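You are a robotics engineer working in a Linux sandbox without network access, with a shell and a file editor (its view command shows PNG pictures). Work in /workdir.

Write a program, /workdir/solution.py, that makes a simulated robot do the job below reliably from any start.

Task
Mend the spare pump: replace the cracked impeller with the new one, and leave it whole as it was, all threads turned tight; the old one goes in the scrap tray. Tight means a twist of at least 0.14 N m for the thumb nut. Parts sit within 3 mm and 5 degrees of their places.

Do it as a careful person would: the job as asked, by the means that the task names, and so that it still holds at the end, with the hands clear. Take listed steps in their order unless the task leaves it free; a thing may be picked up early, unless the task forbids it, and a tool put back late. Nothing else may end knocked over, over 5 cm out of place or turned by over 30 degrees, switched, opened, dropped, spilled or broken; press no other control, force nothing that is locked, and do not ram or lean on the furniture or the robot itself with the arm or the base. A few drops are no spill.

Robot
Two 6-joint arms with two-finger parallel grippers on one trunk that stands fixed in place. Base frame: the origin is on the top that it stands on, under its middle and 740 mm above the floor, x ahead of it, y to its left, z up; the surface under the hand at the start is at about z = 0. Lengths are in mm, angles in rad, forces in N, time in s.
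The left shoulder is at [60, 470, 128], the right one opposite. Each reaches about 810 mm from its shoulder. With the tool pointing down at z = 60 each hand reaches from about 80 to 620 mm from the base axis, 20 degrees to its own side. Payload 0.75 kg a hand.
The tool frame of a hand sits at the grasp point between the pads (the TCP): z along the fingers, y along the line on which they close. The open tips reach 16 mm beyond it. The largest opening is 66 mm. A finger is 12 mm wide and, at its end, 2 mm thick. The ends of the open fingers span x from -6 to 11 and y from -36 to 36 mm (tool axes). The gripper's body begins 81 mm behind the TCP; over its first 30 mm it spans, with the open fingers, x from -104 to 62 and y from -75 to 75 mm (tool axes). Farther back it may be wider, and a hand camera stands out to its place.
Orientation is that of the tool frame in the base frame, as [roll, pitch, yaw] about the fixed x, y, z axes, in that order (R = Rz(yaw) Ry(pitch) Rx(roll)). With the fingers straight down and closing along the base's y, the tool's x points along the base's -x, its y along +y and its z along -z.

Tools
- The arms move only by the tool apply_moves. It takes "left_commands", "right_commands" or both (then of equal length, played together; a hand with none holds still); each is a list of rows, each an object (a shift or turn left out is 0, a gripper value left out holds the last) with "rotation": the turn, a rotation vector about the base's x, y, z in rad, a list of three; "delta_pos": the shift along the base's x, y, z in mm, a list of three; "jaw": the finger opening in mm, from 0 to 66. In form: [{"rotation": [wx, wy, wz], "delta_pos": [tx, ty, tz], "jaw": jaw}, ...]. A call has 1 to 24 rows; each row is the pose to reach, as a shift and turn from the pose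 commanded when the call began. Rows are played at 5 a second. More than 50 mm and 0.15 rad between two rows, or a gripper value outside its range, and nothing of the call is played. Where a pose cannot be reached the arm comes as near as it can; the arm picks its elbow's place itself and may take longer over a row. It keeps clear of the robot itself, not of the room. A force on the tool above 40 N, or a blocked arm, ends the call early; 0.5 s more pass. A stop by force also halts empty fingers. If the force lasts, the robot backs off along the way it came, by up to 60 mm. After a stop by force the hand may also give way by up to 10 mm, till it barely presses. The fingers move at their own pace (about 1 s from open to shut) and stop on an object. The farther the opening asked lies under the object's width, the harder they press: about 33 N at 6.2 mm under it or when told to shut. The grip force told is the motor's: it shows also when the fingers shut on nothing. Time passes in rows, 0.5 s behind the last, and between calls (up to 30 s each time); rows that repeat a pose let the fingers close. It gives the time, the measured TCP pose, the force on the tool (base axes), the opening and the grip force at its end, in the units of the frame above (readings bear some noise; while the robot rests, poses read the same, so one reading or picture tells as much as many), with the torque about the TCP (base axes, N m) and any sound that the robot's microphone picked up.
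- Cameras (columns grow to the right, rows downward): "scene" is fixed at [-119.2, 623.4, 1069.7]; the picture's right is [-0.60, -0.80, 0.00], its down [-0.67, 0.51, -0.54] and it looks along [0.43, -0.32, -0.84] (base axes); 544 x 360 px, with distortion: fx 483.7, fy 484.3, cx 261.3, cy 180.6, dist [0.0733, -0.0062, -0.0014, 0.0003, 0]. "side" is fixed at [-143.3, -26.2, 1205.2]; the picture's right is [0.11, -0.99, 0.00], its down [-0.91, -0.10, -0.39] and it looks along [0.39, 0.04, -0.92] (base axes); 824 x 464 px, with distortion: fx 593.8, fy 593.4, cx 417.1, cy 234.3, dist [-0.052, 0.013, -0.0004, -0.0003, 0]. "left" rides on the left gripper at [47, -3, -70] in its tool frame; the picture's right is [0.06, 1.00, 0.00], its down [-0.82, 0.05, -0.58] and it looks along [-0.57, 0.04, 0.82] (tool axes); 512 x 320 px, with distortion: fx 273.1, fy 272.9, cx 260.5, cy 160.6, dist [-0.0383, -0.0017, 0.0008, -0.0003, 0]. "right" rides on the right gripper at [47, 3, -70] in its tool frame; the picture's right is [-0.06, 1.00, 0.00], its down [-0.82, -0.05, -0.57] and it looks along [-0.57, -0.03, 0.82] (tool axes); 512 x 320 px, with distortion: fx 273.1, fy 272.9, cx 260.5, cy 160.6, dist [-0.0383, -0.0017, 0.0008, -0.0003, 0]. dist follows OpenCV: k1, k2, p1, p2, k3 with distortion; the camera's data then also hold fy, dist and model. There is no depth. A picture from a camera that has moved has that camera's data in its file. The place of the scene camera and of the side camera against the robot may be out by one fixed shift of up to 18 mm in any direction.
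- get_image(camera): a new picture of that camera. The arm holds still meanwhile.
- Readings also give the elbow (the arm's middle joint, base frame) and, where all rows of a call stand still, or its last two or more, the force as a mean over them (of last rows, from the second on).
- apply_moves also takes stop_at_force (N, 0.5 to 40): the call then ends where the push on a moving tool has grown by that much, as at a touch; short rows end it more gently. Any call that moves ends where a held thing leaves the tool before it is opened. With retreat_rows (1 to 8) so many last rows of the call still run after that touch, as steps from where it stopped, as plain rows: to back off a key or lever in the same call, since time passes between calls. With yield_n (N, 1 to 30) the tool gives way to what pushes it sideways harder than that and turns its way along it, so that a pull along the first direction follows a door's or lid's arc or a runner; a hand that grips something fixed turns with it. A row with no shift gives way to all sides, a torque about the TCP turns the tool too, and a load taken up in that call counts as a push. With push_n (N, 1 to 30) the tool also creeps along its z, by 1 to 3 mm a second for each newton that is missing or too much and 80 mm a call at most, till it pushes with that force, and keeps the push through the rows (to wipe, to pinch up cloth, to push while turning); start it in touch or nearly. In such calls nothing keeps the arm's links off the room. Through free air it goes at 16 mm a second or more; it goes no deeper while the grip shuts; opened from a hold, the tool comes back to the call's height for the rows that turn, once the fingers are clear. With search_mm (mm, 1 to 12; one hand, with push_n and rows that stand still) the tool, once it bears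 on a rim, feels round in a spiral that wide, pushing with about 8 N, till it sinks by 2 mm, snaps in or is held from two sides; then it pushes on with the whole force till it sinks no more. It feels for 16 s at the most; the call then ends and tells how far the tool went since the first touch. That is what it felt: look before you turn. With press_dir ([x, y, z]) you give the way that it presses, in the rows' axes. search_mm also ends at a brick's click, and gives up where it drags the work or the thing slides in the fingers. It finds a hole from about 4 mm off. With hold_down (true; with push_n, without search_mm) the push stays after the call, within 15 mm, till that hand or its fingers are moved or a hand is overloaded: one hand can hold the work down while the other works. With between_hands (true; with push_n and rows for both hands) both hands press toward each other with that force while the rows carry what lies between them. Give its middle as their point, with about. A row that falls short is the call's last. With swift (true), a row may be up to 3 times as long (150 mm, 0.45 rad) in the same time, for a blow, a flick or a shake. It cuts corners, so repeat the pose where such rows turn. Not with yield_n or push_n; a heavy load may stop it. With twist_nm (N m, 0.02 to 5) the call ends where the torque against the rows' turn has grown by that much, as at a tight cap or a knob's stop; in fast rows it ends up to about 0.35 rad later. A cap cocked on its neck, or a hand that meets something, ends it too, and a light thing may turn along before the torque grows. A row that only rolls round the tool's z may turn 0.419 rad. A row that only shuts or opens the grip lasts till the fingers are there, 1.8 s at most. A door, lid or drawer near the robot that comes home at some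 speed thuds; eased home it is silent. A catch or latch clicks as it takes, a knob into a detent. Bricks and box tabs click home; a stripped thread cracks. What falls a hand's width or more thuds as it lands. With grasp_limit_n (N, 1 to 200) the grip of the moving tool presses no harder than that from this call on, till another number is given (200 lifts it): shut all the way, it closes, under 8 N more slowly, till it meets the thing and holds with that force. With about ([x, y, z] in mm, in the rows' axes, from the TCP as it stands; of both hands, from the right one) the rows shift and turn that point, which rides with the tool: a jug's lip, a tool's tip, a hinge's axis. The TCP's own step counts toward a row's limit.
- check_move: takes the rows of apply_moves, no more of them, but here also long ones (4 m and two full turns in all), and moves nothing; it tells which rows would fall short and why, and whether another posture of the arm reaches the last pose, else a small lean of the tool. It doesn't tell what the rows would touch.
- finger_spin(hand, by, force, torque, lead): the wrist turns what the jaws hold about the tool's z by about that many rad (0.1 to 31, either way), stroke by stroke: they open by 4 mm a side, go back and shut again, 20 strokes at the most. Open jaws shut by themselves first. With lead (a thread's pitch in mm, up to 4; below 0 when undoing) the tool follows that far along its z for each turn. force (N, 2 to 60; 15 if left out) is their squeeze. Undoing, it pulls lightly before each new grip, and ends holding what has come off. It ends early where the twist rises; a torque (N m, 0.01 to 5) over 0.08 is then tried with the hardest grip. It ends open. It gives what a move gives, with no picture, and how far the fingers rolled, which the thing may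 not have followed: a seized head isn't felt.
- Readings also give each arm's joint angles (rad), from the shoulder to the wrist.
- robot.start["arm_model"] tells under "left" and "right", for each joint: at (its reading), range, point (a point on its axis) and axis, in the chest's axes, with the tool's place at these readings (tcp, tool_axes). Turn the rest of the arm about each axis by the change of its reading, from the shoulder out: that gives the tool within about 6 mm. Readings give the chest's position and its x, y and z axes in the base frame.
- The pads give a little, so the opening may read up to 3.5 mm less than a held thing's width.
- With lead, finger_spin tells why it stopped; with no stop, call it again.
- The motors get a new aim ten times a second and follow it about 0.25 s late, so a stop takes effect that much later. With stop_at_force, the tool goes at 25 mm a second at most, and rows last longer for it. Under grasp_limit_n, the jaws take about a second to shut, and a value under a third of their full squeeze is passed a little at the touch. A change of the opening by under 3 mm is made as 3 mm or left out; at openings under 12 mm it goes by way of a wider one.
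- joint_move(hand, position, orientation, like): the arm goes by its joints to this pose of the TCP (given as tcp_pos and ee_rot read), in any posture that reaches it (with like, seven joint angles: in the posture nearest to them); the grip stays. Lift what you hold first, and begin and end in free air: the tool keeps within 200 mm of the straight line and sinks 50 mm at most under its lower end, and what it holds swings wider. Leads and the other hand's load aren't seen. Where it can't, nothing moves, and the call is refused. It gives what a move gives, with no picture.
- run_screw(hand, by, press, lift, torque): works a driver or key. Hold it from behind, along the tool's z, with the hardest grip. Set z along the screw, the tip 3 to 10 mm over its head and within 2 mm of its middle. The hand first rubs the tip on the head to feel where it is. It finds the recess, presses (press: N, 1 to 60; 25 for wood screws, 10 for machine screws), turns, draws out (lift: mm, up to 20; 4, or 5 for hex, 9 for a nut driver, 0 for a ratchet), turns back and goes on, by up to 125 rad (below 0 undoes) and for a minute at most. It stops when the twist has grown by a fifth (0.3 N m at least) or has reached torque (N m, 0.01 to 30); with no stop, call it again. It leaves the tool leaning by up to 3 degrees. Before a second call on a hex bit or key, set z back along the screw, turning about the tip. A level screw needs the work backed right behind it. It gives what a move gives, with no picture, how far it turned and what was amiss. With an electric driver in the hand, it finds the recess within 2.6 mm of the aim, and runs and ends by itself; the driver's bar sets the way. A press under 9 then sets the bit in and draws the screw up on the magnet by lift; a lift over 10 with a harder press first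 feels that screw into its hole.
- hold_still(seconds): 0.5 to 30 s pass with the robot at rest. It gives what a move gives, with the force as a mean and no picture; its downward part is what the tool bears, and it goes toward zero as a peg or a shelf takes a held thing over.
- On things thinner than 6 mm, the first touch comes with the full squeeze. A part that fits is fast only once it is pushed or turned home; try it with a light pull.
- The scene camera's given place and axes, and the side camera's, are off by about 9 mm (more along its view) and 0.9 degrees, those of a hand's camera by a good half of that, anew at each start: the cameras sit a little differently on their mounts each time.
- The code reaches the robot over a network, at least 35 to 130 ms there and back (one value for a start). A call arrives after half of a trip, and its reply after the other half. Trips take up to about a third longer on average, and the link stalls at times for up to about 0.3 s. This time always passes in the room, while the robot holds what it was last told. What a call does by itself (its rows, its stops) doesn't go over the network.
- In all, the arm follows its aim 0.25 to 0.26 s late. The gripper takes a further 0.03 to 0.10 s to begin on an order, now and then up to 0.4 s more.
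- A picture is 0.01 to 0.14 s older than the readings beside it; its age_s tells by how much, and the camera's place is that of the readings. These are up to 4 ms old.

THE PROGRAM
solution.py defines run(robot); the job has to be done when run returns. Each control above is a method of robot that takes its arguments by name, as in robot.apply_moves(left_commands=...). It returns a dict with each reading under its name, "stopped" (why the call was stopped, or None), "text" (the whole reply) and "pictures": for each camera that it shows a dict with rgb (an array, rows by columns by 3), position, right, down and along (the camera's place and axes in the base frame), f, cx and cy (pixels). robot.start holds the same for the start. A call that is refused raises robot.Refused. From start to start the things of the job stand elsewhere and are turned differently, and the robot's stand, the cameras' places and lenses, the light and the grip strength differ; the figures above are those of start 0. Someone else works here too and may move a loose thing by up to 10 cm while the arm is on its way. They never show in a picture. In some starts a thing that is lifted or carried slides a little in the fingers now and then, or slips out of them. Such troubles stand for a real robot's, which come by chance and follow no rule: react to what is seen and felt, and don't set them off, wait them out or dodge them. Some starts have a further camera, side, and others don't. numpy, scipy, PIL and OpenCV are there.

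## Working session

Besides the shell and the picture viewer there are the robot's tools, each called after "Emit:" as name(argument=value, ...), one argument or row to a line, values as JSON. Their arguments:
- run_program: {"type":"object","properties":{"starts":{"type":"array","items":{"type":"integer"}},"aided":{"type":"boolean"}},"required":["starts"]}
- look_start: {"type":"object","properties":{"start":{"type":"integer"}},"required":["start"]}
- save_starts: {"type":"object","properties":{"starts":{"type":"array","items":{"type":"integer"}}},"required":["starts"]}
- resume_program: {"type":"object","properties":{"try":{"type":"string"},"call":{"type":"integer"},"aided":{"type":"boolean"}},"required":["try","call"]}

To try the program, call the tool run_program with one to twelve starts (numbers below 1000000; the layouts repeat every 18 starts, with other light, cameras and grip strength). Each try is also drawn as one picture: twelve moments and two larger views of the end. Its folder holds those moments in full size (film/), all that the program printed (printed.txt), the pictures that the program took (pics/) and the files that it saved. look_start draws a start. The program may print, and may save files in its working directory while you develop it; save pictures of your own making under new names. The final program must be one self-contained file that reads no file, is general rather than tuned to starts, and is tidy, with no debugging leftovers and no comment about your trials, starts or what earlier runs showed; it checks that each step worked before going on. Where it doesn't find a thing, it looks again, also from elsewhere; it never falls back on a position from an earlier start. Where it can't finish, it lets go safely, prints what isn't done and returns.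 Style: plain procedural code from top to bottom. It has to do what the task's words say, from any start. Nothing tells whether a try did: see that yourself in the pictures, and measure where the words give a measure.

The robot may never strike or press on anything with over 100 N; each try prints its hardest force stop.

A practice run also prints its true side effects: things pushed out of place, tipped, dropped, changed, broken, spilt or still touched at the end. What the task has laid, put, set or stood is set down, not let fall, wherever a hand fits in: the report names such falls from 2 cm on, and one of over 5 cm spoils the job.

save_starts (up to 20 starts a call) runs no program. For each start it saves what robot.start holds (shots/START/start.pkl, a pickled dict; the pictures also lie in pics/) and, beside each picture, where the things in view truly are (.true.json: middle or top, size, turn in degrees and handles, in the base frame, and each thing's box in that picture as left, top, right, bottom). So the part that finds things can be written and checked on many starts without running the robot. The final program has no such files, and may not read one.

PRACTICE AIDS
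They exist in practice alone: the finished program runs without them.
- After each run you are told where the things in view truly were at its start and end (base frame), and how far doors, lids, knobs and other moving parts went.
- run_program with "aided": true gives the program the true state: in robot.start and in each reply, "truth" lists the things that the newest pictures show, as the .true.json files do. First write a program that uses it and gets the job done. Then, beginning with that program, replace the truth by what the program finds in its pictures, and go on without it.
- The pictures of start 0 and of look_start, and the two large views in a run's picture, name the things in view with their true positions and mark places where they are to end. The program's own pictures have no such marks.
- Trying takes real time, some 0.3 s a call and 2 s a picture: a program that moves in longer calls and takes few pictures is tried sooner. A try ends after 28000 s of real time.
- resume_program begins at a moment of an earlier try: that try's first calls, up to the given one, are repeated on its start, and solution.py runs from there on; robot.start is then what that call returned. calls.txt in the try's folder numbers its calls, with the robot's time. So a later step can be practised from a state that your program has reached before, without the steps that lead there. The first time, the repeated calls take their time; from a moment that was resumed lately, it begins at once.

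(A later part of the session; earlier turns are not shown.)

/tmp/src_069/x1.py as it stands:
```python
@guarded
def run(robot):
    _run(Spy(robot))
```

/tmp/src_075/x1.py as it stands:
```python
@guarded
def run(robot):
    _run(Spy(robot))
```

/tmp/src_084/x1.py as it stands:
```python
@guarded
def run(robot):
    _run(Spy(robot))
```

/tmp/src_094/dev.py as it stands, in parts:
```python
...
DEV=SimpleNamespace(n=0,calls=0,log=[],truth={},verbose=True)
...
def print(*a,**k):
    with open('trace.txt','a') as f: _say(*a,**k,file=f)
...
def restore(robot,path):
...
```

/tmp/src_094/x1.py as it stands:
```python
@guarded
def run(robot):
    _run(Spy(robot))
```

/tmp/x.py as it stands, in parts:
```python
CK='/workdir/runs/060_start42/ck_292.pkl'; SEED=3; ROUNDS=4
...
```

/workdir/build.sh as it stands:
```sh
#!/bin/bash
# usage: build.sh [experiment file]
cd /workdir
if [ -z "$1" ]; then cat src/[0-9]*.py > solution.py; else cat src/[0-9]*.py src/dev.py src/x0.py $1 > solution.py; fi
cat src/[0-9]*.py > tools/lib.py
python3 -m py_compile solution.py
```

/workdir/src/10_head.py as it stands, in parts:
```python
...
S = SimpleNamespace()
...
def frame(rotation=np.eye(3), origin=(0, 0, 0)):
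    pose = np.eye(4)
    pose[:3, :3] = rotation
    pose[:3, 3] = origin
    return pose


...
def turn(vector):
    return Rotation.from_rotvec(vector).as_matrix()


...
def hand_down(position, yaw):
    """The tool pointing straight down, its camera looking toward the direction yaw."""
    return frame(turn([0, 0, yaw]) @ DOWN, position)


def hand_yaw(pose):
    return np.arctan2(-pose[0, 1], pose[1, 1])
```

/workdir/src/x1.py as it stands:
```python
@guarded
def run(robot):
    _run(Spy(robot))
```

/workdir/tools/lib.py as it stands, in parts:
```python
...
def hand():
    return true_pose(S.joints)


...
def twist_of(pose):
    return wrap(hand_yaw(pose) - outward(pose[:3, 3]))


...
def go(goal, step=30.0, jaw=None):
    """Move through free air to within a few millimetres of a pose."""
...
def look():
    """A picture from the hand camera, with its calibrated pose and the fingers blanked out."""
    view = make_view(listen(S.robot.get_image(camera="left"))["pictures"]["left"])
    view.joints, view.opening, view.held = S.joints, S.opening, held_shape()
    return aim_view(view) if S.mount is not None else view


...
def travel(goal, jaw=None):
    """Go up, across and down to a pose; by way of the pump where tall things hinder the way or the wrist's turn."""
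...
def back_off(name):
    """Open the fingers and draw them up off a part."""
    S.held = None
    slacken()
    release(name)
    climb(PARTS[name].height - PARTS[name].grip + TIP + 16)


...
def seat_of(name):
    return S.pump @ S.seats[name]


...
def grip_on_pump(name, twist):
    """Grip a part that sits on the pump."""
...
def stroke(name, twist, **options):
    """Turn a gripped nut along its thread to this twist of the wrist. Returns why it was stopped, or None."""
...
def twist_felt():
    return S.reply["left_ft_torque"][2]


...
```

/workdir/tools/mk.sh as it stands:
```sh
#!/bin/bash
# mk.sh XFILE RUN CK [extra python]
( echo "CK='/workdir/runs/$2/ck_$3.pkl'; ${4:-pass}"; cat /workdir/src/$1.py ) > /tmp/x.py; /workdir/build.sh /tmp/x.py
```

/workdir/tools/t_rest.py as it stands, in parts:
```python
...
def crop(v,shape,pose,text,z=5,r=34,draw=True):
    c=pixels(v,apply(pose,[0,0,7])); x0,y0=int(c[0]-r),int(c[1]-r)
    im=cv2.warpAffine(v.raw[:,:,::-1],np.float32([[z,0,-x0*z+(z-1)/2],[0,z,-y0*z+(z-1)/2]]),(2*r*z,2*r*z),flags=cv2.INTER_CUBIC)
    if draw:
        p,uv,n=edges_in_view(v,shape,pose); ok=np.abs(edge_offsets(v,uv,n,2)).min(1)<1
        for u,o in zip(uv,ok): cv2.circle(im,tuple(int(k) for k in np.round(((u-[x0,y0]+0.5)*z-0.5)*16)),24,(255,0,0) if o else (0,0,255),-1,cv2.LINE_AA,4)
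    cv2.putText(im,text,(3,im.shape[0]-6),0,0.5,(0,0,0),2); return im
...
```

```bash
cd /workdir && python3 tools/sum.py 094 | grep -E "start7[01]"; grep -n "== tighten\|== screw_on" runs/094_start70/trace.txt | cut -c1-80; awk '/== screw_on third/{f=1} f' runs/094_start70/trace.txt | awk '/== tighten/{g=1} g' | cut -c1-190 | head -70
```

```text
094_start70 WIDE search#383[0.6,-0.3,-4.6] FORCE #410 push_on at 42 N r0.0 search#458[-2.1,0.5,-6.5] r-0.1 r0.2 T25[22,22,23,23] r0.5 T18[4,2,3,0] T7[18,26,21,27] r0.2 T25[21,23,22,23] T3[30,35,38] r-0.3 DONE
094_start71 r0.3 r-0.2 r0.3 search#520[-0.2,-1.1,-4.1] T23[7,22,27,28] r0.6 search#636[0.0,0.1,-1.4] T31[19,22,23,25] r0.4 T27[2,2,-3,4] T16[15,24,22,23] r0.3 DONE
226:CK 513 == screw_on first nut 
265:CK 594 == tighten first nut 
298:CK 636 == screw_on second nut 
343:CK 727 == tighten second nut 
367:CK 760 == tighten second nut 
382:CK 783 == screw_on third nut 
426:CK 885 == tighten third nut 
457:CK 924 == tighten third nut 
CK 885 == tighten third nut 
   #886 t1342 roll(-3.08,)  hand [-18.96 -43.34 172.17] lean [0.34 0.92] yaw72.3 F [1.6, -10.9, 2.0] Tz 0.01 jaw 31.3 lead [ 0.5  0.3 10. ]
   #889 pump fit 0.95 [ 0.   -0.03  0.03] [0.66 0.15 0.42]
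   #894 t1352 line_up()  hand [-20.07 -42.8  164.36] lean [ 0.34 -0.12] yaw72.5 F [0.3, -5.0, 1.9] Tz -0.01 jaw 31.3 lead [ 3.  -0.5  0.2]
   #895 t1354 lower_to(146.3,) 1.0 hand [-19.54 -42.22 146.07] lean [0.3  0.16] yaw72.5 F [0.1, -7.8, 1.2] Tz -0.01 jaw 31.3 lead [ 2.5 -1.1  1.9]
   #896 t1355 grasp() 1.0 hand [-20.05 -42.29 145.47] lean [0.3  0.16] yaw72.5 F [0.5, -2.0, 0.3] Tz 0.01 jaw 19.6 lead [ 3.  -1.   2.5]
   #897 t1356 roll(0.2,)  hand [-19.89 -42.31 145.64] lean [-0.1   0.21] yaw61.4 F [-1.0, 4.6, -6.9] Tz 0.01 jaw 19.6 lead [-0.2 -2.4  4.5]
   #898 t1357 roll(0.2,)  hand [-20.26 -42.43 145.08] lean [-0.24  0.42] yaw49.9 F [0.1, 1.1, -2.9] Tz 0.03 jaw 19.6 lead [ 0.2 -2.2  5.2]
   #899 t1358 roll(0.2,)  hand [-19.42 -42.4  145.2 ] lean [-0.34  0.69] yaw38.5 F [-1.2, 6.6, -7.5] Tz 0.03 jaw 19.6 lead [-0.7 -2.3  4.5]
   #900 t1359 roll(0.2,)  hand [-19.4  -42.44 145.07] lean [-0.35  0.79] yaw27.1 F [0.0, 4.0, -5.6] Tz 0.04 jaw 19.6 lead [-0.7 -2.3  4.8]
   #901 t1360 roll(0.2,)  hand [-19.74 -42.9  145.66] lean [-0.44  0.66] yaw15.4 F [-0.6, 3.5, -5.1] Tz 0.05 jaw 19.6 lead [-0.3 -1.8  4.1]
   #902 t1361 roll(0.2,)  hand [-19.56 -42.5  145.76] lean [-0.69  0.78] yaw4.0 F [-0.1, 5.0, -7.4] Tz 0.03 jaw 19.5 lead [-0.5 -2.2  4.6]
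   #903 t1362 roll(0.2,)  hand [-19.55 -42.58 145.36] lean [-0.74  1.11] yaw-7.4 F [-0.1, 3.6, -6.3] Tz 0.01 jaw 19.5 lead [-0.5 -2.2  5.1]
   #904 t1363 roll(0.2,)  hand [-19.55 -42.6  145.36] lean [-0.74  1.11] yaw-18.8 F [-1.1, 3.9, -3.9] Tz 0.04 jaw 19.5 lead [-0.5 -2.2  4.7]
   #905 t1364 roll(0.2,)  hand [-19.15 -42.61 145.18] lean [-0.68  1.4 ] yaw-29.9 F [-0.2, 7.3, -8.2] Tz 0.07 jaw 19.5 lead [-0.9 -2.2  4.9]
   #906 t1365 roll(0.2,)  hand [-19.16 -42.62 145.18] lean [-0.68  1.39] yaw-41.5 F [0.1, 0.3, -3.1] Tz 0.06 jaw 19.5 lead [-0.9 -2.2  4.7]
   #907 t1366 roll(0.2,)  hand [-20.38 -43.17 145.75] lean [-0.44  1.31] yaw-53.0 F [-0.5, 3.2, -5.3] Tz 0.02 jaw 19.5 lead [ 0.3 -1.6  4.1]
   #908 t1367 roll(0.2,)  hand [-20.18 -43.21 145.43] lean [-0.45  1.71] yaw-64.6 F [0.4, -1.6, -1.9] Tz 0.02 jaw 19.5 lead [ 0.1 -1.6  5. ]
   #909 t1368 roll(0.2,)  hand [-20.19 -43.21 145.43] lean [-0.46  1.7 ] yaw-76.0 F [0.4, -1.7, -0.6] Tz 0.01 jaw 19.5 lead [ 0.1 -1.6  4.7]
   #910 t1369 roll(0.2,)  hand [-20.44 -43.24 145.42] lean [-0.24  1.74] yaw-87.6 F [1.1, -3.6, 0.7] Tz 0.04 jaw 19.5 lead [ 0.3 -1.6  4.7]
   #911 t1370 roll(0.2,)  hand [-20.06 -43.19 145.43] lean [-0.13  1.75] yaw-99.0 F [0.1, -1.0, -0.8] Tz 0.09 jaw 19.5 lead [-0.1 -1.6  4.7]
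   #912 t1371 roll(0.06,)  hand [-20.38 -43.23 145.42] lean [-0.07  1.76] yaw-102.2 F [0.4, 3.8, -4.2] Tz 0.03 jaw 19.5 lead [ 0.2 -1.6  4.7]
   #913 t1372 roll(0.2,)  hand [-20.02 -42.98 145.43] lean [0.02 1.84] yaw-113.7 F [0.9, -0.8, -2.3] Tz 0.03 jaw 19.5 lead [-0.1 -1.8  4.7]
   #914 t1373 roll(0.2,)  hand [-20.03 -42.98 145.43] lean [0.01 1.84] yaw-125.4 F [-0.2, -0.2, -2.2] Tz 0.0 jaw 19.5 lead [-0.1 -1.8  4.7]
   #915 t1374 roll(0.2,)  hand [-20.3  -42.81 144.84] lean [0.23 1.94] yaw-136.6 F [0.9, -8.1, 0.6] Tz 0.0 jaw 19.5 lead [ 0.1 -2.   5.3]
   #916 t1375 roll(0.2,)  hand [-20.07 -43.13 145.32] lean [0.34 1.55] yaw-148.0 F [1.4, -7.7, 4.2] Tz 0.04 jaw 19.5 lead [-0.1 -1.7  4.2]
   #917 t1376 roll(0.2,)  hand [-20.12 -42.73 144.73] lean [0.32 1.67] yaw-158.9 F [0.0, -5.1, -0.5] Tz 0.13 jaw 19.5 lead [-0.1 -2.   5.3]
   #918 t1377 roll(0.06,)  hand [-19.68 -43.05 145.75] lean [0.46 1.47] yaw-162.4 F [0.4, -6.4, 1.8] Tz 0.21 jaw 19.5 lead [-0.5 -1.7  3.7]
   #919 t1378 roll(0.02,)  hand [-19.68 -43.05 145.75] lean [0.46 1.47] yaw-163.6 F [0.4, -6.3, -0.3] Tz 0.23 jaw 19.5 lead [-0.5 -1.7  4.7]
   #920 t1379 roll(0.02,)  hand [-19.73 -42.66 145.16] lean [0.44 1.58] yaw-164.7 F [0.1, -6.7, -0.4] Tz 0.22 jaw 19.5 lead [-0.5 -2.1  5.3]
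   #921 t1380 roll(0.02,)  hand [-20.13 -42.7  145.16] lean [0.33 1.57] yaw-165.6 F [1.5, -7.3, 2.8] Tz 0.23 jaw 19.5 lead [-0.1 -2.1  4.7]
CK 924 == tighten third nut 
   #925 t1386 roll(-4.15,)  hand [-19.91 -44.19 168.21] lean [-0.02  2.43] yaw72.5 F [0.1, -1.4, -2.0] Tz -0.01 jaw 30.4 lead [ 0.1 -0.1  7.7]
   #928 pump fit 0.96 [-0.08 -0.02  0.11] [ 0.06 -0.12  0.  ]
   #932 t1396 line_up()  hand [-20.62 -43.03 162.86] lean [ 0.07 -0.3 ] yaw72.9 F [0.7, -4.2, 2.0] Tz 0.0 jaw 30.4 lead [ 3.  -0.6  0.2]
   #934 t1398 lower_to(145.77,) 1.0 hand [-20.53 -43.19 144.43] lean [ 0.04 -0.13] yaw72.8 F [0.8, -5.1, 2.1] Tz 0.01 jaw 30.4 lead [ 2.9 -0.4  1.5]
   #935 t1399 grasp() 1.0 hand [-20.96 -43.01 144.56] lean [-0.06 -0.21] yaw72.9 F [1.1, -5.9, 3.8] Tz 0.09 jaw 19.3 lead [ 3.3 -0.6  1.3]
   #936 t1400 roll(0.2,)  hand [-20.93 -43.16 144.11] lean [-0.13  0.3 ] yaw63.4 F [-1.9, 5.1, -8.4] Tz 0.3 jaw 19.3 lead [ 0.8 -1.5  5.1]
   #937 t1401 roll(0.02,)  hand [-20.95 -42.97 144.41] lean [-0.14  0.36] yaw62.4 F [-0.5, 5.8, -10.5] Tz 0.35 jaw 19.3 lead [ 0.9 -1.7  4.4]
   #938 t1402 roll(0.02,)  hand [-20.94 -43.04 143.92] lean [-0.17  0.64] yaw61.0 F [-1.8, 7.1, -9.1] Tz 0.38 jaw 19.3 lead [ 0.8 -1.6  5.2]
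   #942 pump fit 0.93 [-0.03  0.05 -0.04] [-0.42  0.08 -0.61]
   #942 on_seat third nut rise -0.30717688153153233 shares [0.93 0.99 0.99 0.38 0.35]
   #944 t1409 roll(2.5,)  hand [-21.08 -43.37 188.3 ] lean [-0.44  0.81] yaw-81.3 F [0.9, -1.3, 2.2] Tz 0.02 jaw 31.3 lead [ 0.7 -0.6 -1.5]
Done: the new impeller is in, the pump is closed and tight, and the old impeller is in the tray.
```

```bash
cd /workdir && cat runs/0[6-9][0-9]_*/trace.txt | grep -E "roll\(" | grep -o "Tz [-0-9.]*" | awk '{v=$2; if(v>0.29) c[v]++} END{for(k in c) print k, c[k]}' | sort -n | tr '\n' ';'; cat > src/x7.py <<'E'
def nut_yaw(name):
    S.robot.get_image(camera='left'); p=seat_of(name)[:2,3]
    return [(t['yaw'],t['centre'][2]) for t in DEV.truth if 'thumb' in t['name'] and norm(np.array(t['centre'][:2])-p)<12]
_roll=roll
def roll(*a,**k):
    return _roll(*a,**k)
@guarded
def run(robot):
    restore(robot,CK)
    DEV.verbose=False; name=NAME
    print('AS LEFT',nut_yaw(name))
    grip_on_pump(name,0.0); print('GRIPPED',nut_yaw(name))
    for step,n in ((0.03,16),(-0.03,60)):
        for k in range(n):
            stroke(name,twist_of(hand())+step); print('STEP',step,'hand %.1f'%np.degrees(hand_yaw(hand())),'Tz',twist_felt(),'jaw',S.opening,nut_yaw(name))
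    back_off(name); print('END',nut_yaw(name))
E
tools/mk.sh x7 094_start70 924 "NAME='third nut'"
```

```text
0.3 12;0.31 2;0.33 1;0.35 1;0.38 1;
```

Emit:
resume_program(
  try="094_start70",
  call=924,
  aided=true,
)

```text
start 70: the program ran to its end; ended at 1485 s after 171 calls; force stops 1, the hardest at 42 N; side effects: none; picture: runs/095_start70/film.png
truly, at the start (base frame, mm): new impeller middle [122.0, 274.0, 11.0], turned -85.0 degrees; pump housing middle [145.0, 0.0, 117.0], turned -90.0 degrees; thumb nut middle [198.0, 0.0, 132.0], turned -90.0 degrees; thumb nut middle [130.0, 44.0, 132.0], turned -90.0 degrees; thumb nut middle [130.0, -44.0, 132.0], turned -90.0 degrees; scrap top [135.0, -220.0, 4.0], turned -90.0 degrees; leaflet middle [433.0, 344.0, 133.0], turned -98.0 degrees; scrap tray middle [135.0, -220.0, 14.0], turned -90.0 degrees
truly, at the end (base frame, mm): new impeller middle [150.0, 0.0, 96.0], turned 0.0 degrees; pump housing middle [145.0, 0.0, 117.0], turned -90.0 degrees; shaft cap middle [150.0, 0.0, 114.0], turned -91.0 degrees; thumb nut middle [198.0, 0.0, 132.0], turned -149.0 degrees; thumb nut middle [130.0, 44.0, 132.0], turned -161.0 degrees; thumb nut middle [130.0, -44.0, 132.0], turned -139.0 degrees; cracked impeller middle [129.0, -206.0, 15.0], turned -73.0 degrees; scrap top [135.0, -220.0, 4.0], turned -90.0 degrees; scrap tray middle [135.0, -220.0, 14.0], turned -90.0 degrees
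```

```bash
cd /workdir && grep -E "^(AS|GRIP|STEP|END)|heard|Error" runs/095*/trace.txt | cut -c1-100
```

```text
AS LEFT [(-118.0, 132.0)]
GRIPPED [(-118.0, 132.0)]
STEP 0.03 hand -81.9 Tz -0.14 jaw 19.6 [(-118.0, 132.0)]
STEP 0.03 hand -79.7 Tz -0.07 jaw 19.5 [(-118.0, 132.0)]
STEP 0.03 hand -78.3 Tz -0.1 jaw 19.3 [(-118.0, 132.0)]
STEP 0.03 hand -76.6 Tz -0.15 jaw 19.3 [(-118.0, 132.0)]
STEP 0.03 hand -75.0 Tz -0.14 jaw 19.3 [(-118.0, 132.0)]
STEP 0.03 hand -73.3 Tz -0.17 jaw 19.3 [(-116.0, 132.0)]
STEP 0.03 hand -71.7 Tz -0.12 jaw 19.3 [(-115.0, 132.0)]
STEP 0.03 hand -69.7 Tz -0.15 jaw 19.3 [(-113.0, 132.0)]
STEP 0.03 hand -67.9 Tz -0.09 jaw 19.3 [(-111.0, 132.0)]
STEP 0.03 hand -66.2 Tz -0.11 jaw 19.3 [(-110.0, 132.0)]
STEP 0.03 hand -64.0 Tz -0.06 jaw 19.3 [(-108.0, 132.0)]
STEP 0.03 hand -62.4 Tz -0.09 jaw 19.3 [(-106.0, 132.0)]
STEP 0.03 hand -60.7 Tz -0.06 jaw 19.3 [(-105.0, 132.0)]
STEP 0.03 hand -58.9 Tz -0.06 jaw 19.3 [(-103.0, 132.0)]
STEP 0.03 hand -57.2 Tz -0.03 jaw 19.3 [(-101.0, 132.0)]
STEP 0.03 hand -55.3 Tz -0.05 jaw 19.3 [(-99.0, 132.0)]
STEP -0.03 hand -56.1 Tz 0.07 jaw 19.3 [(-100.0, 132.0)]
STEP -0.03 hand -57.6 Tz 0.04 jaw 19.3 [(-102.0, 132.0)]
STEP -0.03 hand -59.5 Tz 0.09 jaw 19.3 [(-104.0, 132.0)]
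STEP -0.03 hand -60.8 Tz 0.08 jaw 19.3 [(-105.0, 132.0)]
STEP -0.03 hand -62.7 Tz 0.13 jaw 19.3 [(-107.0, 132.0)]
STEP -0.03 hand -64.3 Tz 0.13 jaw 19.3 [(-108.0, 132.0)]
STEP -0.03 hand -66.0 Tz 0.14 jaw 19.3 [(-110.0, 132.0)]
STEP -0.03 hand -67.7 Tz 0.14 jaw 19.3 [(-112.0, 132.0)]
STEP -0.03 hand -69.1 Tz 0.17 jaw 19.3 [(-113.0, 132.0)]
STEP -0.03 hand -71.0 Tz 0.16 jaw 19.3 [(-115.0, 132.0)]
STEP -0.03 hand -72.2 Tz 0.22 jaw 19.3 [(-116.0, 132.0)]
STEP -0.03 hand -74.0 Tz 0.22 jaw 19.3 [(-118.0, 132.0)]
STEP -0.03 hand -75.6 Tz 0.2 jaw 19.3 [(-119.0, 132.0)]
STEP -0.03 hand -77.0 Tz 0.25 jaw 19.3 [(-121.0, 132.0)]
STEP -0.03 hand -78.6 Tz 0.27 jaw 19.3 [(-122.0, 132.0)]
STEP -0.03 hand -80.4 Tz 0.27 jaw 19.3 [(-123.0, 132.0)]
STEP -0.03 hand -82.0 Tz 0.28 jaw 19.3 [(-125.0, 132.0)]
STEP -0.03 hand -83.5 Tz 0.32 jaw 19.3 [(-126.0, 132.0)]
STEP -0.03 hand -85.1 Tz 0.33 jaw 19.3 [(-127.0, 132.0)]
STEP -0.03 hand -87.1 Tz 0.33 jaw 19.3 [(-128.0, 132.0)]
STEP -0.03 hand -89.0 Tz 0.3 jaw 19.3 [(-128.0, 132.0)]
STEP -0.03 hand -90.1 Tz 0.36 jaw 19.3 [(-129.0, 132.0)]
STEP -0.03 hand -91.9 Tz 0.36 jaw 19.3 [(-130.0, 132.0)]
STEP -0.03 hand -93.8 Tz 0.36 jaw 19.5 [(-131.0, 132.0)]
STEP -0.03 hand -95.4 Tz 0.3 jaw 19.5 [(-131.0, 132.0)]
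STEP -0.03 hand -97.2 Tz 0.33 jaw 19.6 [(-131.0, 132.0)]
STEP -0.03 hand -99.5 Tz 0.21 jaw 19.5 [(-131.0, 132.0)]
STEP -0.03 hand -101.9 Tz 0.17 jaw 19.3 [(-132.0, 132.0)]
STEP -0.03 hand -103.2 Tz 0.18 jaw 19.3 [(-132.0, 132.0)]
STEP -0.03 hand -105.4 Tz 0.12 jaw 19.1 [(-132.0, 132.0)]
STEP -0.03 hand -106.4 Tz 0.19 jaw 19.1 [(-132.0, 132.0)]
STEP -0.03 hand -108.3 Tz 0.18 jaw 19.1 [(-132.0, 132.0)]
STEP -0.03 hand -109.5 Tz 0.22 jaw 18.9 [(-132.0, 132.0)]
STEP -0.03 hand -110.8 Tz 0.28 jaw 18.9 [(-132.0, 132.0)]
STEP -0.03 hand -112.5 Tz 0.3 jaw 18.9 [(-132.0, 132.0)]
STEP -0.03 hand -114.1 Tz 0.33 jaw 18.9 [(-133.0, 132.0)]
STEP -0.03 hand -116.5 Tz 0.23 jaw 18.8 [(-133.0, 132.0)]
STEP -0.03 hand -118.6 Tz 0.18 jaw 18.6 [(-133.0, 132.0)]
STEP -0.03 hand -119.9 Tz 0.22 jaw 18.4 [(-133.0, 132.0)]
STEP -0.03 hand -121.4 Tz 0.25 jaw 18.4 [(-133.0, 132.0)]
STEP -0.03 hand -124.9 Tz -0.03 jaw 17.7 [(-133.0, 132.0)]
STEP -0.03 hand -126.1 Tz 0.02 jaw 17.6 [(-133.0, 132.0)]
STEP -0.03 hand -127.9 Tz 0.01 jaw 17.2 [(-133.0, 132.0)]
STEP -0.03 hand -129.5 Tz 0.07 jaw 17.1 [(-133.0, 132.0)]
STEP -0.03 hand -130.7 Tz 0.14 jaw 16.9 [(-133.0, 132.0)]
STEP -0.03 hand -132.8 Tz 0.0 jaw 16.6 [(-134.0, 132.0)]
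STEP -0.03 hand -134.1 Tz 0.08 jaw 16.5 [(-134.0, 132.0)]
STEP -0.03 hand -135.4 Tz 0.09 jaw 16.3 [(-134.0, 132.0)]
STEP -0.03 hand -136.7 Tz 0.24 jaw 16.6 [(-134.0, 132.0)]
STEP -0.03 hand -137.5 Tz 0.36 jaw 16.6 [(-134.0, 132.0)]
STEP -0.03 hand -138.9 Tz 0.41 jaw 16.6 [(-136.0, 132.0)]
STEP -0.03 hand -140.7 Tz 0.4 jaw 16.6 [(-137.0, 132.0)]
STEP -0.03 hand -142.8 Tz 0.31 jaw 16.6 [(-138.0, 132.0)]
STEP -0.03 hand -146.1 Tz 0.11 jaw 15.8 [(-138.0, 132.0)]
STEP -0.03 hand -147.6 Tz 0.13 jaw 15.4 [(-139.0, 132.0)]
STEP -0.03 hand -149.1 Tz 0.13 jaw 14.8 [(-139.0, 132.0)]
STEP -0.03 hand -150.7 Tz 0.18 jaw 14.5 [(-139.0, 132.0)]
STEP -0.03 hand -151.9 Tz 0.22 jaw 14.4 [(-139.0, 132.0)]
STEP -0.03 hand -153.8 Tz 0.24 jaw 14.1 [(-139.0, 132.0)]
STEP -0.03 hand -155.1 Tz 0.21 jaw 13.9 [(-139.0, 132.0)]
END [(-139.0, 132.0)]
```

```bash
cd /workdir && ls view | head -50; ls runs/094_start72/pics | head -12; python3 - <<'E'
from PIL import Image
im=Image.open('/workdir/runs/094_start71/pics/000_scene.png'); print(im.size)
im.resize((im.width*3,im.height*3),Image.LANCZOS).crop((200,0,1200,800)).save('/workdir/view/leaf.png')
E
```

```text
a.png
b.png
left_a.png
left_b.png
mos.png
out.png
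out2.png
scene_a.png
scene_b.png
000_left.json
000_left.png
000_right.json
000_right.png
000_scene.json
000_scene.png
000_side.json
000_side.png
003_left.json
003_left.png
006_left.json
006_left.png
(544, 360)
```

View /workdir/view/leaf.png

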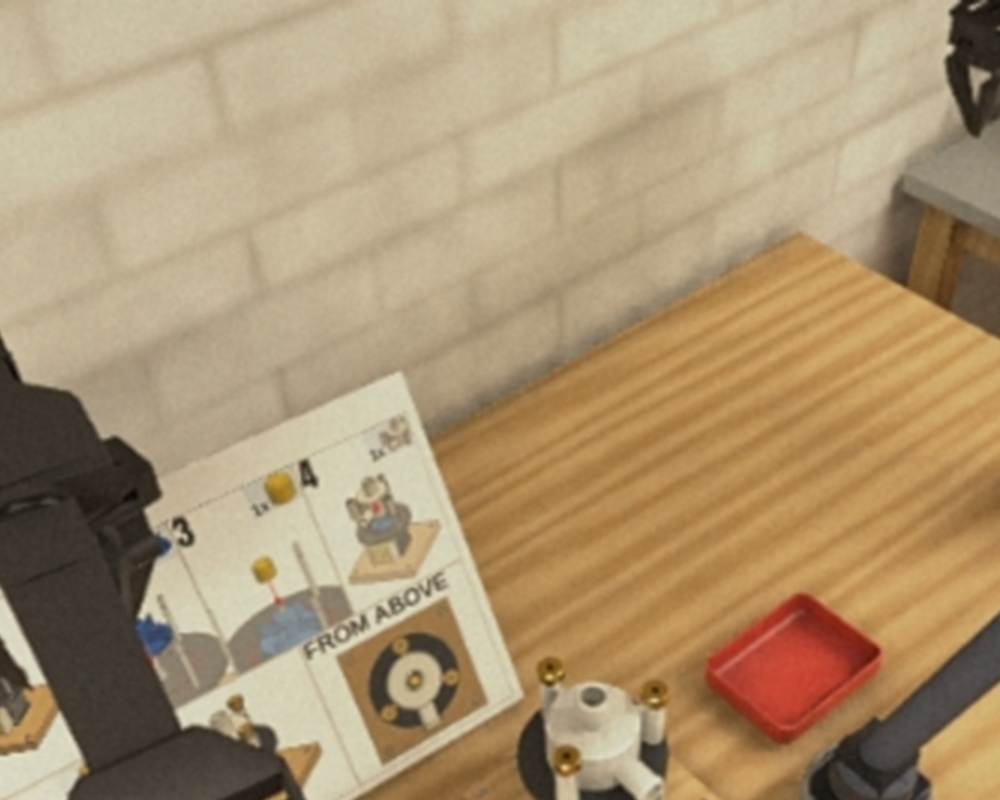

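```bash
cd /workdir && cat > src/x8.py <<'E'
@guarded
def run(robot):
    restore(robot,CK); S.correction=frame()
    for p,a in (([270,430,240],0.55),([330,380,170],0.5),([330,480,170],0.5)):
        for yaw in (0,np.pi):
            g=hand_down(p,yaw)
            if (g[:3,:3]@S.mount[:3,2])[0]>0: break
        travel(hand_down(p,yaw)); go(frame(turn([0,-a,0])@g[:3,:3],p)); look()
E
grep -m1 "CK" runs/094_start76/trace.txt; tools/mk.sh x8 094_start76 $(grep -m1 "CK" runs/094_start76/trace.txt | cut -d' ' -f2)
```

```text
CK 17 == unscrew first nut 
```

Emit:
resume_program(
  try="094_start76",
  call=17,
)

```text
start 76: the program ran to its end; ended at 54 s after 13 calls; force stops 0; side effects: none; picture: runs/096_start76/film.png
truly, at the start (base frame, mm): new impeller middle [284.0, 312.0, 11.0], turned 168.0 degrees; pump housing middle [245.0, 150.0, 117.0], turned -90.0 degrees; thumb nut middle [298.0, 150.0, 132.0], turned -90.0 degrees; thumb nut middle [230.0, 194.0, 132.0], turned -90.0 degrees; thumb nut middle [230.0, 106.0, 132.0], turned -90.0 degrees; scrap top [235.0, -70.0, 4.0], turned -90.0 degrees; leaflet middle [548.0, 417.0, 133.0], turned -88.0 degrees
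truly, at the end (base frame, mm): new impeller middle [284.0, 312.0, 11.0], turned 168.0 degrees; pump housing middle [245.0, 150.0, 117.0], turned -90.0 degrees; thumb nut middle [298.0, 150.0, 132.0], turned -90.0 degrees; thumb nut middle [230.0, 194.0, 132.0], turned -90.0 degrees; thumb nut middle [230.0, 106.0, 132.0], turned -90.0 degrees; scrap top [235.0, -70.0, 4.0], turned -90.0 degrees; leaflet middle [548.0, 417.0, 133.0], turned -88.0 degrees
```

```bash
cd /workdir && cat runs/096*/trace.txt | tail -5 | cut -c1-200; python3 - <<'E'
from PIL import Image
import glob
fs=sorted(glob.glob('/workdir/runs/096*/pics/*left.png'))[-3:]; print(fs)
W=Image.new('RGB',(1536,960))
for i,f in enumerate(fs): W.paste(Image.open(f).convert('RGB').resize((768,480),Image.LANCZOS),(768*(i%2),480*(i//2)))
W.save('/workdir/view/leaf.png')
E
```

```text
   #18 t37 roll(-2.73,)  hand [ 28.3  -11.53 242.62] lean [ 0.08 -0.13] yaw-47.9 F [1.3, -0.2, 1.4] Tz -0.01 jaw 66.0 lead [-0.5 -0.9  2.8]
['/workdir/runs/096_start76/pics/027_left.png', '/workdir/runs/096_start76/pics/032_left.png', '/workdir/runs/096_start76/pics/038_left.png']
```

View /workdir/view/leaf.png

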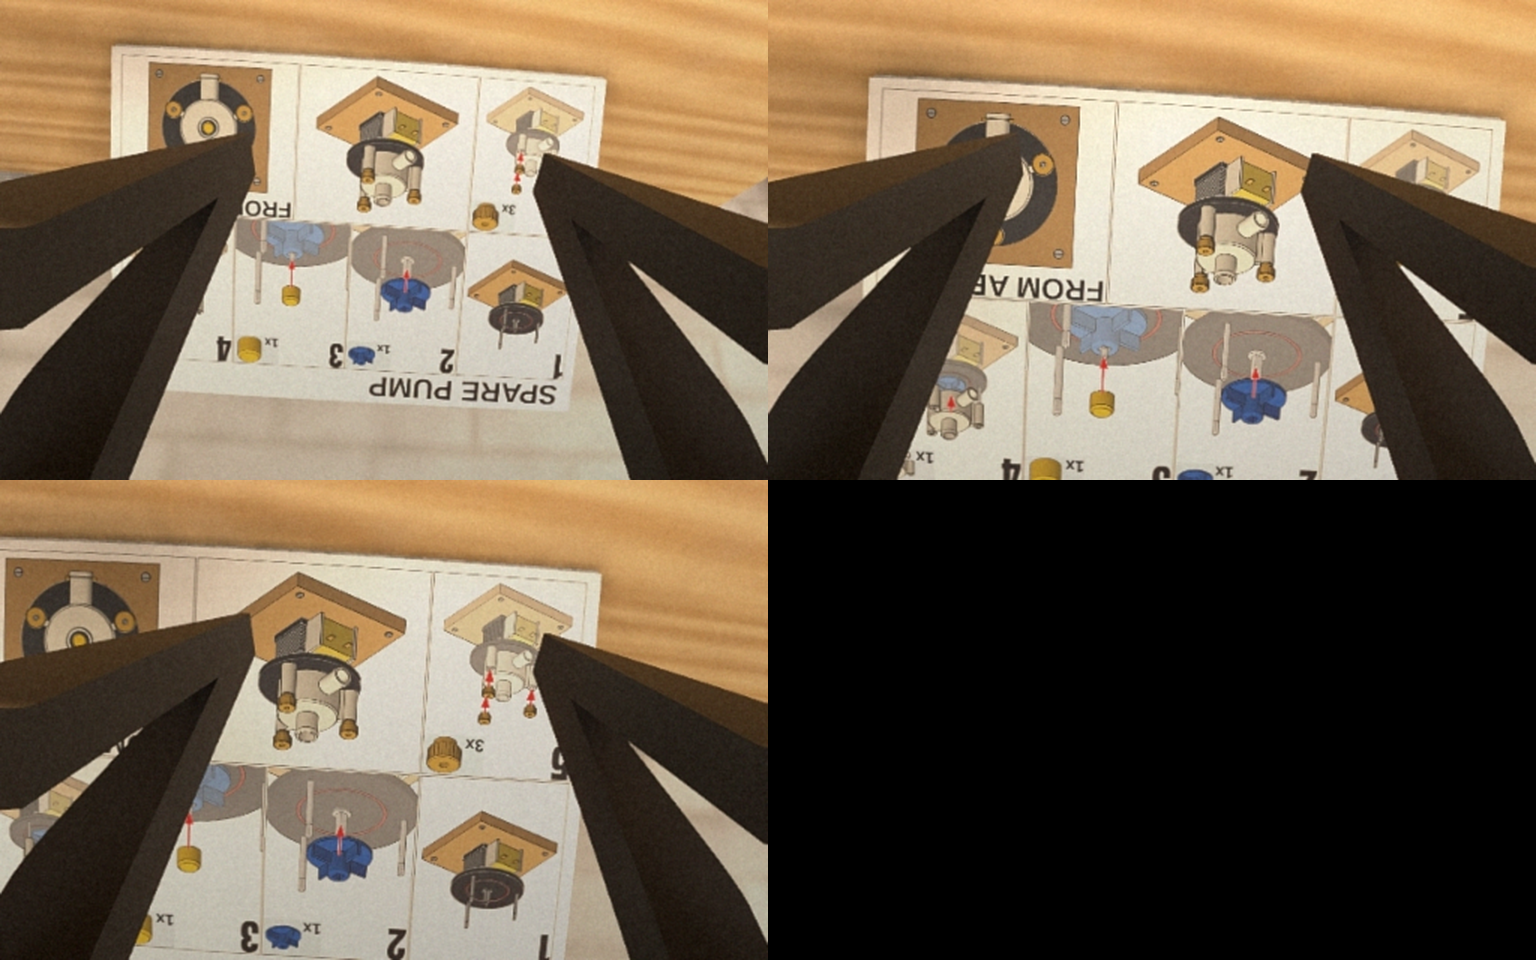

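```bash
cd /workdir && cat > tools/rep.sh <<'E'
#!/bin/bash
cd /workdir; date
for d in runs/$1_*; do echo "$d: $(grep -E '^(Done|Not done|Stopped|Could not|Traceback)' $d/trace.txt | sed 's/^Done.*/Done/' | cut -c1-120 | tr '\n' ' ') | slips $(grep -c SLIP $d/trace.txt) failed $(grep -c FAILED $d/trace.txt) | $(grep -o 'heard: [a-z, ]*' $d/trace.txt | cut -c8- | tr '\n' ' ')"; done
python3 tools/sum.py $1 | sed 's/search#[0-9]*\[[^]]*\] /s /g; s/T[0-9]*\[[-0-9,]*,\([-0-9]*\)\]/T\1/g' | cut -c1-300
E
chmod +x tools/rep.sh; ./build.sh src/x1.py
```

```text
(no output)
```

Emit:
run_program(
  starts=[1006,1007,2018,2019,3020,3021,4012,4013,5014,5015,6016,6017],
)

```text
start 1006: the program ran to its end; ended at 1489 s after 955 calls; force stops 0; side effects: none; picture: runs/097_start1006/film.png
truly, at the start (base frame, mm): new impeller middle [122.0, 274.0, 11.0], turned -85.0 degrees; pump housing middle [145.0, 0.0, 117.0], turned -90.0 degrees; shaft cap middle [150.0, 0.0, 114.0], turned -90.0 degrees; thumb nut middle [198.0, 0.0, 132.0], turned -90.0 degrees; thumb nut middle [130.0, 44.0, 132.0], turned -90.0 degrees; thumb nut middle [130.0, -44.0, 132.0], turned -90.0 degrees; scrap top [135.0, -220.0, 4.0], turned -90.0 degrees; leaflet middle [433.0, 344.0, 133.0], turned -98.0 degrees; scrap tray middle [135.0, -220.0, 14.0], turned -90.0 degrees
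truly, at the end (base frame, mm): new impeller middle [150.0, 0.0, 96.0], turned -90.0 degrees; pump housing middle [146.0, 1.0, 117.0], turned -90.0 degrees; shaft cap middle [150.0, 0.0, 114.0], turned -91.0 degrees; thumb nut middle [198.0, 0.0, 132.0], turned -176.0 degrees; thumb nut middle [130.0, 44.0, 132.0], turned -163.0 degrees; thumb nut middle [130.0, -44.0, 132.0], turned -126.0 degrees; cracked impeller middle [130.0, -211.0, 15.0], turned -70.0 degrees; scrap top [135.0, -221.0, 4.0], turned -90.0 degrees; leaflet middle [433.0, 344.0, 133.0], turned -98.0 degrees; scrap tray middle [135.0, -221.0, 14.0], turned -90.0 degrees

start 1007: the program ran to its end; ended at 1315 s after 855 calls; force stops 0; side effects: none; picture: runs/097_start1007/film.png
truly, at the start (base frame, mm): new impeller middle [153.0, 279.0, 11.0], turned -108.0 degrees; pump housing middle [145.0, 150.0, 117.0], turned -90.0 degrees; shaft cap middle [150.0, 150.0, 114.0], turned -90.0 degrees; thumb nut middle [198.0, 150.0, 132.0], turned -90.0 degrees; thumb nut middle [130.0, 194.0, 132.0], turned -90.0 degrees; thumb nut middle [130.0, 106.0, 132.0], turned -90.0 degrees; scrap top [135.0, -70.0, 4.0], turned -90.0 degrees; leaflet middle [385.0, 322.0, 133.0], turned -95.0 degrees
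truly, at the end (base frame, mm): new impeller middle [150.0, 150.0, 96.0], turned -180.0 degrees; pump housing middle [145.0, 151.0, 117.0], turned -90.0 degrees; shaft cap middle [150.0, 150.0, 114.0], turned -89.0 degrees; thumb nut middle [198.0, 150.0, 132.0], turned 160.0 degrees; thumb nut middle [130.0, 194.0, 132.0], turned -85.0 degrees; thumb nut middle [130.0, 106.0, 132.0], turned 107.0 degrees; cracked impeller middle [127.0, -49.0, 15.0], turned -69.0 degrees; scrap top [135.0, -70.0, 4.0], turned -90.0 degrees; leaflet middle [385.0, 322.0, 133.0], turned -95.0 degrees

start 2018: the program ran to its end; ended at 1351 s after 860 calls; force stops 0; side effects: none; picture: runs/097_start2018/film.png
truly, at the start (base frame, mm): new impeller middle [66.0, 134.0, 11.0], turned 161.0 degrees; pump housing middle [195.0, 100.0, 117.0], turned -90.0 degrees; thumb nut middle [248.0, 100.0, 132.0], turned -90.0 degrees; thumb nut middle [180.0, 144.0, 132.0], turned -90.0 degrees; thumb nut middle [180.0, 56.0, 132.0], turned -90.0 degrees; scrap top [185.0, -120.0, 4.0], turned -90.0 degrees; leaflet middle [491.0, 420.0, 133.0], turned -94.0 degrees
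truly, at the end (base frame, mm): new impeller middle [200.0, 100.0, 96.0], turned -180.0 degrees; pump housing middle [195.0, 100.0, 117.0], turned -89.0 degrees; shaft cap middle [200.0, 100.0, 114.0], turned -89.0 degrees; thumb nut middle [248.0, 100.0, 132.0], turned -152.0 degrees; thumb nut middle [180.0, 144.0, 132.0], turned 121.0 degrees; thumb nut middle [180.0, 56.0, 132.0], turned 120.0 degrees; cracked impeller middle [177.0, -93.0, 15.0], turned -90.0 degrees; scrap top [185.0, -120.0, 4.0], turned -90.0 degrees; leaflet middle [491.0, 420.0, 133.0], turned -94.0 degrees

start 2019: the program ran to its end; ended at 1242 s after 831 calls; force stops 0; side effects: none; picture: runs/097_start2019/film.png
truly, at the start (base frame, mm): new impeller middle [369.0, 162.0, 11.0], turned -120.0 degrees; pump housing middle [245.0, 200.0, 117.0], turned -90.0 degrees; thumb nut middle [298.0, 200.0, 132.0], turned -90.0 degrees; thumb nut middle [230.0, 244.0, 132.0], turned -90.0 degrees; thumb nut middle [230.0, 156.0, 132.0], turned -90.0 degrees; scrap top [235.0, -20.0, 4.0], turned -90.0 degrees; leaflet middle [471.0, 595.0, 133.0], turned -92.0 degrees
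truly, at the end (base frame, mm): new impeller middle [250.0, 200.0, 96.0], turned -90.0 degrees; pump housing middle [245.0, 199.0, 117.0], turned -90.0 degrees; shaft cap middle [250.0, 200.0, 114.0], turned -89.0 degrees; thumb nut middle [298.0, 200.0, 132.0], turned -89.0 degrees; thumb nut middle [230.0, 244.0, 132.0], turned 8.0 degrees; thumb nut middle [230.0, 156.0, 132.0], turned 127.0 degrees; cracked impeller middle [234.0, -3.0, 15.0], turned -58.0 degrees; scrap top [235.0, -20.0, 4.0], turned -90.0 degrees; leaflet middle [471.0, 595.0, 133.0], turned -92.0 degrees

start 3020: the program ran to its end; ended at 1456 s after 972 calls; force stops 0; side effects: none; picture: runs/097_start3020/film.png
truly, at the start (base frame, mm): new impeller middle [305.0, 16.0, 11.0], turned -29.0 degrees; pump housing middle [145.0, 50.0, 117.0], turned -90.0 degrees; shaft cap middle [150.0, 50.0, 114.0], turned -90.0 degrees; thumb nut middle [198.0, 50.0, 132.0], turned -90.0 degrees; thumb nut middle [130.0, 94.0, 132.0], turned -90.0 degrees; thumb nut middle [130.0, 6.0, 132.0], turned -90.0 degrees; scrap top [135.0, -170.0, 4.0], turned -90.0 degrees; leaflet middle [390.0, 364.0, 133.0], turned -96.0 degrees; scrap tray middle [135.0, -170.0, 14.0], turned -90.0 degrees
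truly, at the end (base frame, mm): new impeller middle [150.0, 50.0, 96.0], turned 0.0 degrees; pump housing middle [146.0, 49.0, 117.0], turned -90.0 degrees; shaft cap middle [150.0, 50.0, 114.0], turned -92.0 degrees; thumb nut middle [198.0, 50.0, 132.0], turned -175.0 degrees; thumb nut middle [130.0, 94.0, 132.0], turned 90.0 degrees; thumb nut middle [130.0, 6.0, 132.0], turned -143.0 degrees; cracked impeller middle [131.0, -151.0, 15.0], turned -71.0 degrees; scrap top [135.0, -170.0, 4.0], turned -90.0 degrees; leaflet middle [390.0, 364.0, 133.0], turned -96.0 degrees

start 3021: the program ran to its end; ended at 1288 s after 842 calls; force stops 0; side effects: none; picture: runs/097_start3021/film.png
truly, at the start (base frame, mm): new impeller middle [181.0, 302.0, 11.0], turned -145.0 degrees; pump housing middle [145.0, 150.0, 117.0], turned -90.0 degrees; thumb nut middle [198.0, 150.0, 132.0], turned -90.0 degrees; thumb nut middle [130.0, 194.0, 132.0], turned -90.0 degrees; thumb nut middle [130.0, 106.0, 132.0], turned -90.0 degrees; scrap top [135.0, -70.0, 4.0], turned -90.0 degrees; leaflet middle [417.0, 418.0, 133.0], turned -93.0 degrees
truly, at the end (base frame, mm): new impeller middle [150.0, 150.0, 96.0], turned 180.0 degrees; pump housing middle [146.0, 150.0, 117.0], turned -90.0 degrees; shaft cap middle [150.0, 150.0, 114.0], turned 8.0 degrees; thumb nut middle [198.0, 150.0, 132.0], turned -151.0 degrees; thumb nut middle [130.0, 194.0, 132.0], turned 25.0 degrees; thumb nut middle [130.0, 106.0, 132.0], turned 45.0 degrees; cracked impeller middle [128.0, -51.0, 15.0], turned -69.0 degrees; scrap top [135.0, -70.0, 4.0], turned -90.0 degrees; leaflet middle [417.0, 418.0, 133.0], turned -93.0 degrees

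start 4012: the program ran to its end; ended at 1608 s after 1041 calls; force stops 0; side effects: none; picture: runs/097_start4012/film.png
truly, at the start (base frame, mm): new impeller middle [122.0, 274.0, 11.0], turned -85.0 degrees; pump housing middle [145.0, 0.0, 117.0], turned -90.0 degrees; thumb nut middle [198.0, 0.0, 132.0], turned -90.0 degrees; thumb nut middle [130.0, 44.0, 132.0], turned -90.0 degrees; thumb nut middle [130.0, -44.0, 132.0], turned -90.0 degrees; scrap top [135.0, -220.0, 4.0], turned -90.0 degrees; leaflet middle [433.0, 344.0, 133.0], turned -98.0 degrees; scrap tray middle [135.0, -220.0, 14.0], turned -90.0 degrees
truly, at the end (base frame, mm): new impeller middle [150.0, 0.0, 96.0], turned -90.0 degrees; pump housing middle [146.0, 1.0, 117.0], turned -90.0 degrees; thumb nut middle [198.0, 0.0, 132.0], turned -144.0 degrees; thumb nut middle [130.0, 44.0, 132.0], turned -43.0 degrees; thumb nut middle [130.0, -44.0, 132.0], turned 70.0 degrees; cracked impeller middle [130.0, -217.0, 15.0], turned -71.0 degrees; scrap top [135.0, -222.0, 4.0], turned -90.0 degrees; leaflet middle [433.0, 344.0, 133.0], turned -98.0 degrees; scrap tray middle [135.0, -222.0, 14.0], turned -90.0 degrees

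start 4013: the program ran to its end; ended at 705 s after 428 calls; force stops 0; side effects: none; picture: runs/097_start4013/film.png
truly, at the start (base frame, mm): new impeller middle [153.0, 279.0, 11.0], turned -108.0 degrees; pump housing middle [145.0, 150.0, 117.0], turned -90.0 degrees; thumb nut middle [198.0, 150.0, 132.0], turned -90.0 degrees; thumb nut middle [130.0, 194.0, 132.0], turned -90.0 degrees; thumb nut middle [130.0, 106.0, 132.0], turned -90.0 degrees; scrap top [135.0, -70.0, 4.0], turned -90.0 degrees; leaflet middle [385.0, 322.0, 133.0], turned -95.0 degrees
truly, at the end (base frame, mm): new impeller middle [151.0, 342.0, 11.0], turned -113.0 degrees; pump housing middle [283.0, 21.0, 34.0], turned -79.0 degrees; shaft cap middle [237.0, 357.0, 6.0], turned 105.0 degrees; thumb nut middle [12.0, 149.0, 8.0], turned 136.0 degrees; thumb nut middle [23.0, 233.0, 8.0], turned 30.0 degrees; thumb nut middle [225.0, 284.0, 8.0], turned -45.0 degrees; cracked impeller middle [126.0, -47.0, 15.0], turned -69.0 degrees; scrap top [135.0, -70.0, 4.0], turned -90.0 degrees; leaflet middle [385.0, 322.0, 133.0], turned -95.0 degrees; scrap tray middle [135.0, -70.0, 14.0], turned -90.0 degrees

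start 5014: the program ran to its end; ended at 1328 s after 846 calls; force stops 0; side effects: none; picture: runs/097_start5014/film.png
truly, at the start (base frame, mm): new impeller middle [315.0, 383.0, 11.0], turned -133.0 degrees; pump housing middle [245.0, 150.0, 117.0], turned -90.0 degrees; thumb nut middle [298.0, 150.0, 132.0], turned -90.0 degrees; thumb nut middle [230.0, 194.0, 132.0], turned -90.0 degrees; thumb nut middle [230.0, 106.0, 132.0], turned -90.0 degrees; scrap top [235.0, -70.0, 4.0], turned -90.0 degrees; leaflet middle [542.0, 437.0, 133.0], turned -83.0 degrees
truly, at the end (base frame, mm): new impeller middle [250.0, 150.0, 96.0], turned 180.0 degrees; pump housing middle [246.0, 151.0, 117.0], turned -90.0 degrees; shaft cap middle [250.0, 150.0, 114.0], turned -118.0 degrees; thumb nut middle [298.0, 150.0, 132.0], turned -152.0 degrees; thumb nut middle [230.0, 194.0, 132.0], turned 19.0 degrees; thumb nut middle [230.0, 106.0, 132.0], turned 21.0 degrees; cracked impeller middle [229.0, -49.0, 15.0], turned -58.0 degrees; scrap top [235.0, -70.0, 4.0], turned -90.0 degrees; leaflet middle [542.0, 437.0, 133.0], turned -83.0 degrees

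start 5015: the program ran to its end; ended at 1301 s after 838 calls; force stops 1, the hardest at 41 N; side effects: none; picture: runs/097_start5015/film.png
truly, at the start (base frame, mm): new impeller middle [270.0, 343.0, 11.0], turned -110.0 degrees; pump housing middle [245.0, 200.0, 117.0], turned -90.0 degrees; shaft cap middle [250.0, 200.0, 114.0], turned -90.0 degrees; thumb nut middle [298.0, 200.0, 132.0], turned -90.0 degrees; thumb nut middle [230.0, 244.0, 132.0], turned -90.0 degrees; thumb nut middle [230.0, 156.0, 132.0], turned -90.0 degrees; scrap top [235.0, -20.0, 4.0], turned -90.0 degrees; leaflet middle [528.0, 390.0, 133.0], turned -98.0 degrees
truly, at the end (base frame, mm): new impeller middle [250.0, 200.0, 96.0], turned -90.0 degrees; pump housing middle [246.0, 200.0, 117.0], turned -89.0 degrees; shaft cap middle [250.0, 200.0, 114.0], turned -58.0 degrees; thumb nut middle [298.0, 200.0, 132.0], turned 30.0 degrees; thumb nut middle [230.0, 244.0, 132.0], turned 20.0 degrees; thumb nut middle [230.0, 156.0, 132.0], turned -145.0 degrees; cracked impeller middle [228.0, -3.0, 15.0], turned -56.0 degrees; scrap top [235.0, -20.0, 4.0], turned -90.0 degrees; leaflet middle [528.0, 390.0, 133.0], turned -98.0 degrees

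start 6016: the program ran to its end; ended at 1426 s after 979 calls; force stops 0; side effects: none; picture: runs/097_start6016/film.png
truly, at the start (base frame, mm): new impeller middle [284.0, 312.0, 11.0], turned 168.0 degrees; pump housing middle [245.0, 150.0, 117.0], turned -90.0 degrees; thumb nut middle [298.0, 150.0, 132.0], turned -90.0 degrees; thumb nut middle [230.0, 194.0, 132.0], turned -90.0 degrees; thumb nut middle [230.0, 106.0, 132.0], turned -90.0 degrees; scrap top [235.0, -70.0, 4.0], turned -90.0 degrees; leaflet middle [548.0, 417.0, 133.0], turned -88.0 degrees
truly, at the end (base frame, mm): new impeller middle [250.0, 150.0, 96.0], turned -180.0 degrees; pump housing middle [246.0, 151.0, 117.0], turned -90.0 degrees; shaft cap middle [250.0, 150.0, 114.0], turned -87.0 degrees; thumb nut middle [298.0, 150.0, 132.0], turned -144.0 degrees; thumb nut middle [230.0, 194.0, 132.0], turned -168.0 degrees; thumb nut middle [230.0, 106.0, 132.0], turned 125.0 degrees; cracked impeller middle [227.0, -41.0, 15.0], turned -84.0 degrees; scrap top [235.0, -70.0, 4.0], turned -90.0 degrees; leaflet middle [548.0, 417.0, 133.0], turned -88.0 degrees

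start 6017: the program ran to its end; ended at 1331 s after 832 calls; force stops 0; side effects: none; picture: runs/097_start6017/film.png
truly, at the start (base frame, mm): new impeller middle [82.0, 283.0, 11.0], turned -67.0 degrees; pump housing middle [145.0, 150.0, 117.0], turned -90.0 degrees; shaft cap middle [150.0, 150.0, 114.0], turned -90.0 degrees; thumb nut middle [198.0, 150.0, 132.0], turned -90.0 degrees; thumb nut middle [130.0, 194.0, 132.0], turned -90.0 degrees; thumb nut middle [130.0, 106.0, 132.0], turned -90.0 degrees; scrap top [289.0, 147.0, 4.0], turned -80.0 degrees; leaflet middle [392.0, 472.0, 133.0], turned -71.0 degrees; scrap tray middle [289.0, 147.0, 14.0], turned -80.0 degrees
truly, at the end (base frame, mm): new impeller middle [150.0, 150.0, 96.0], turned -90.0 degrees; pump housing middle [146.0, 150.0, 117.0], turned -90.0 degrees; shaft cap middle [150.0, 150.0, 114.0], turned -90.0 degrees; thumb nut middle [198.0, 150.0, 132.0], turned -76.0 degrees; thumb nut middle [130.0, 194.0, 132.0], turned -164.0 degrees; thumb nut middle [130.0, 106.0, 132.0], turned 117.0 degrees; cracked impeller middle [275.0, 163.0, 15.0], turned -68.0 degrees; scrap top [289.0, 147.0, 4.0], turned -80.0 degrees; leaflet middle [392.0, 472.0, 133.0], turned -71.0 degrees; scrap tray middle [289.0, 147.0, 14.0], turned -80.0 degrees
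```

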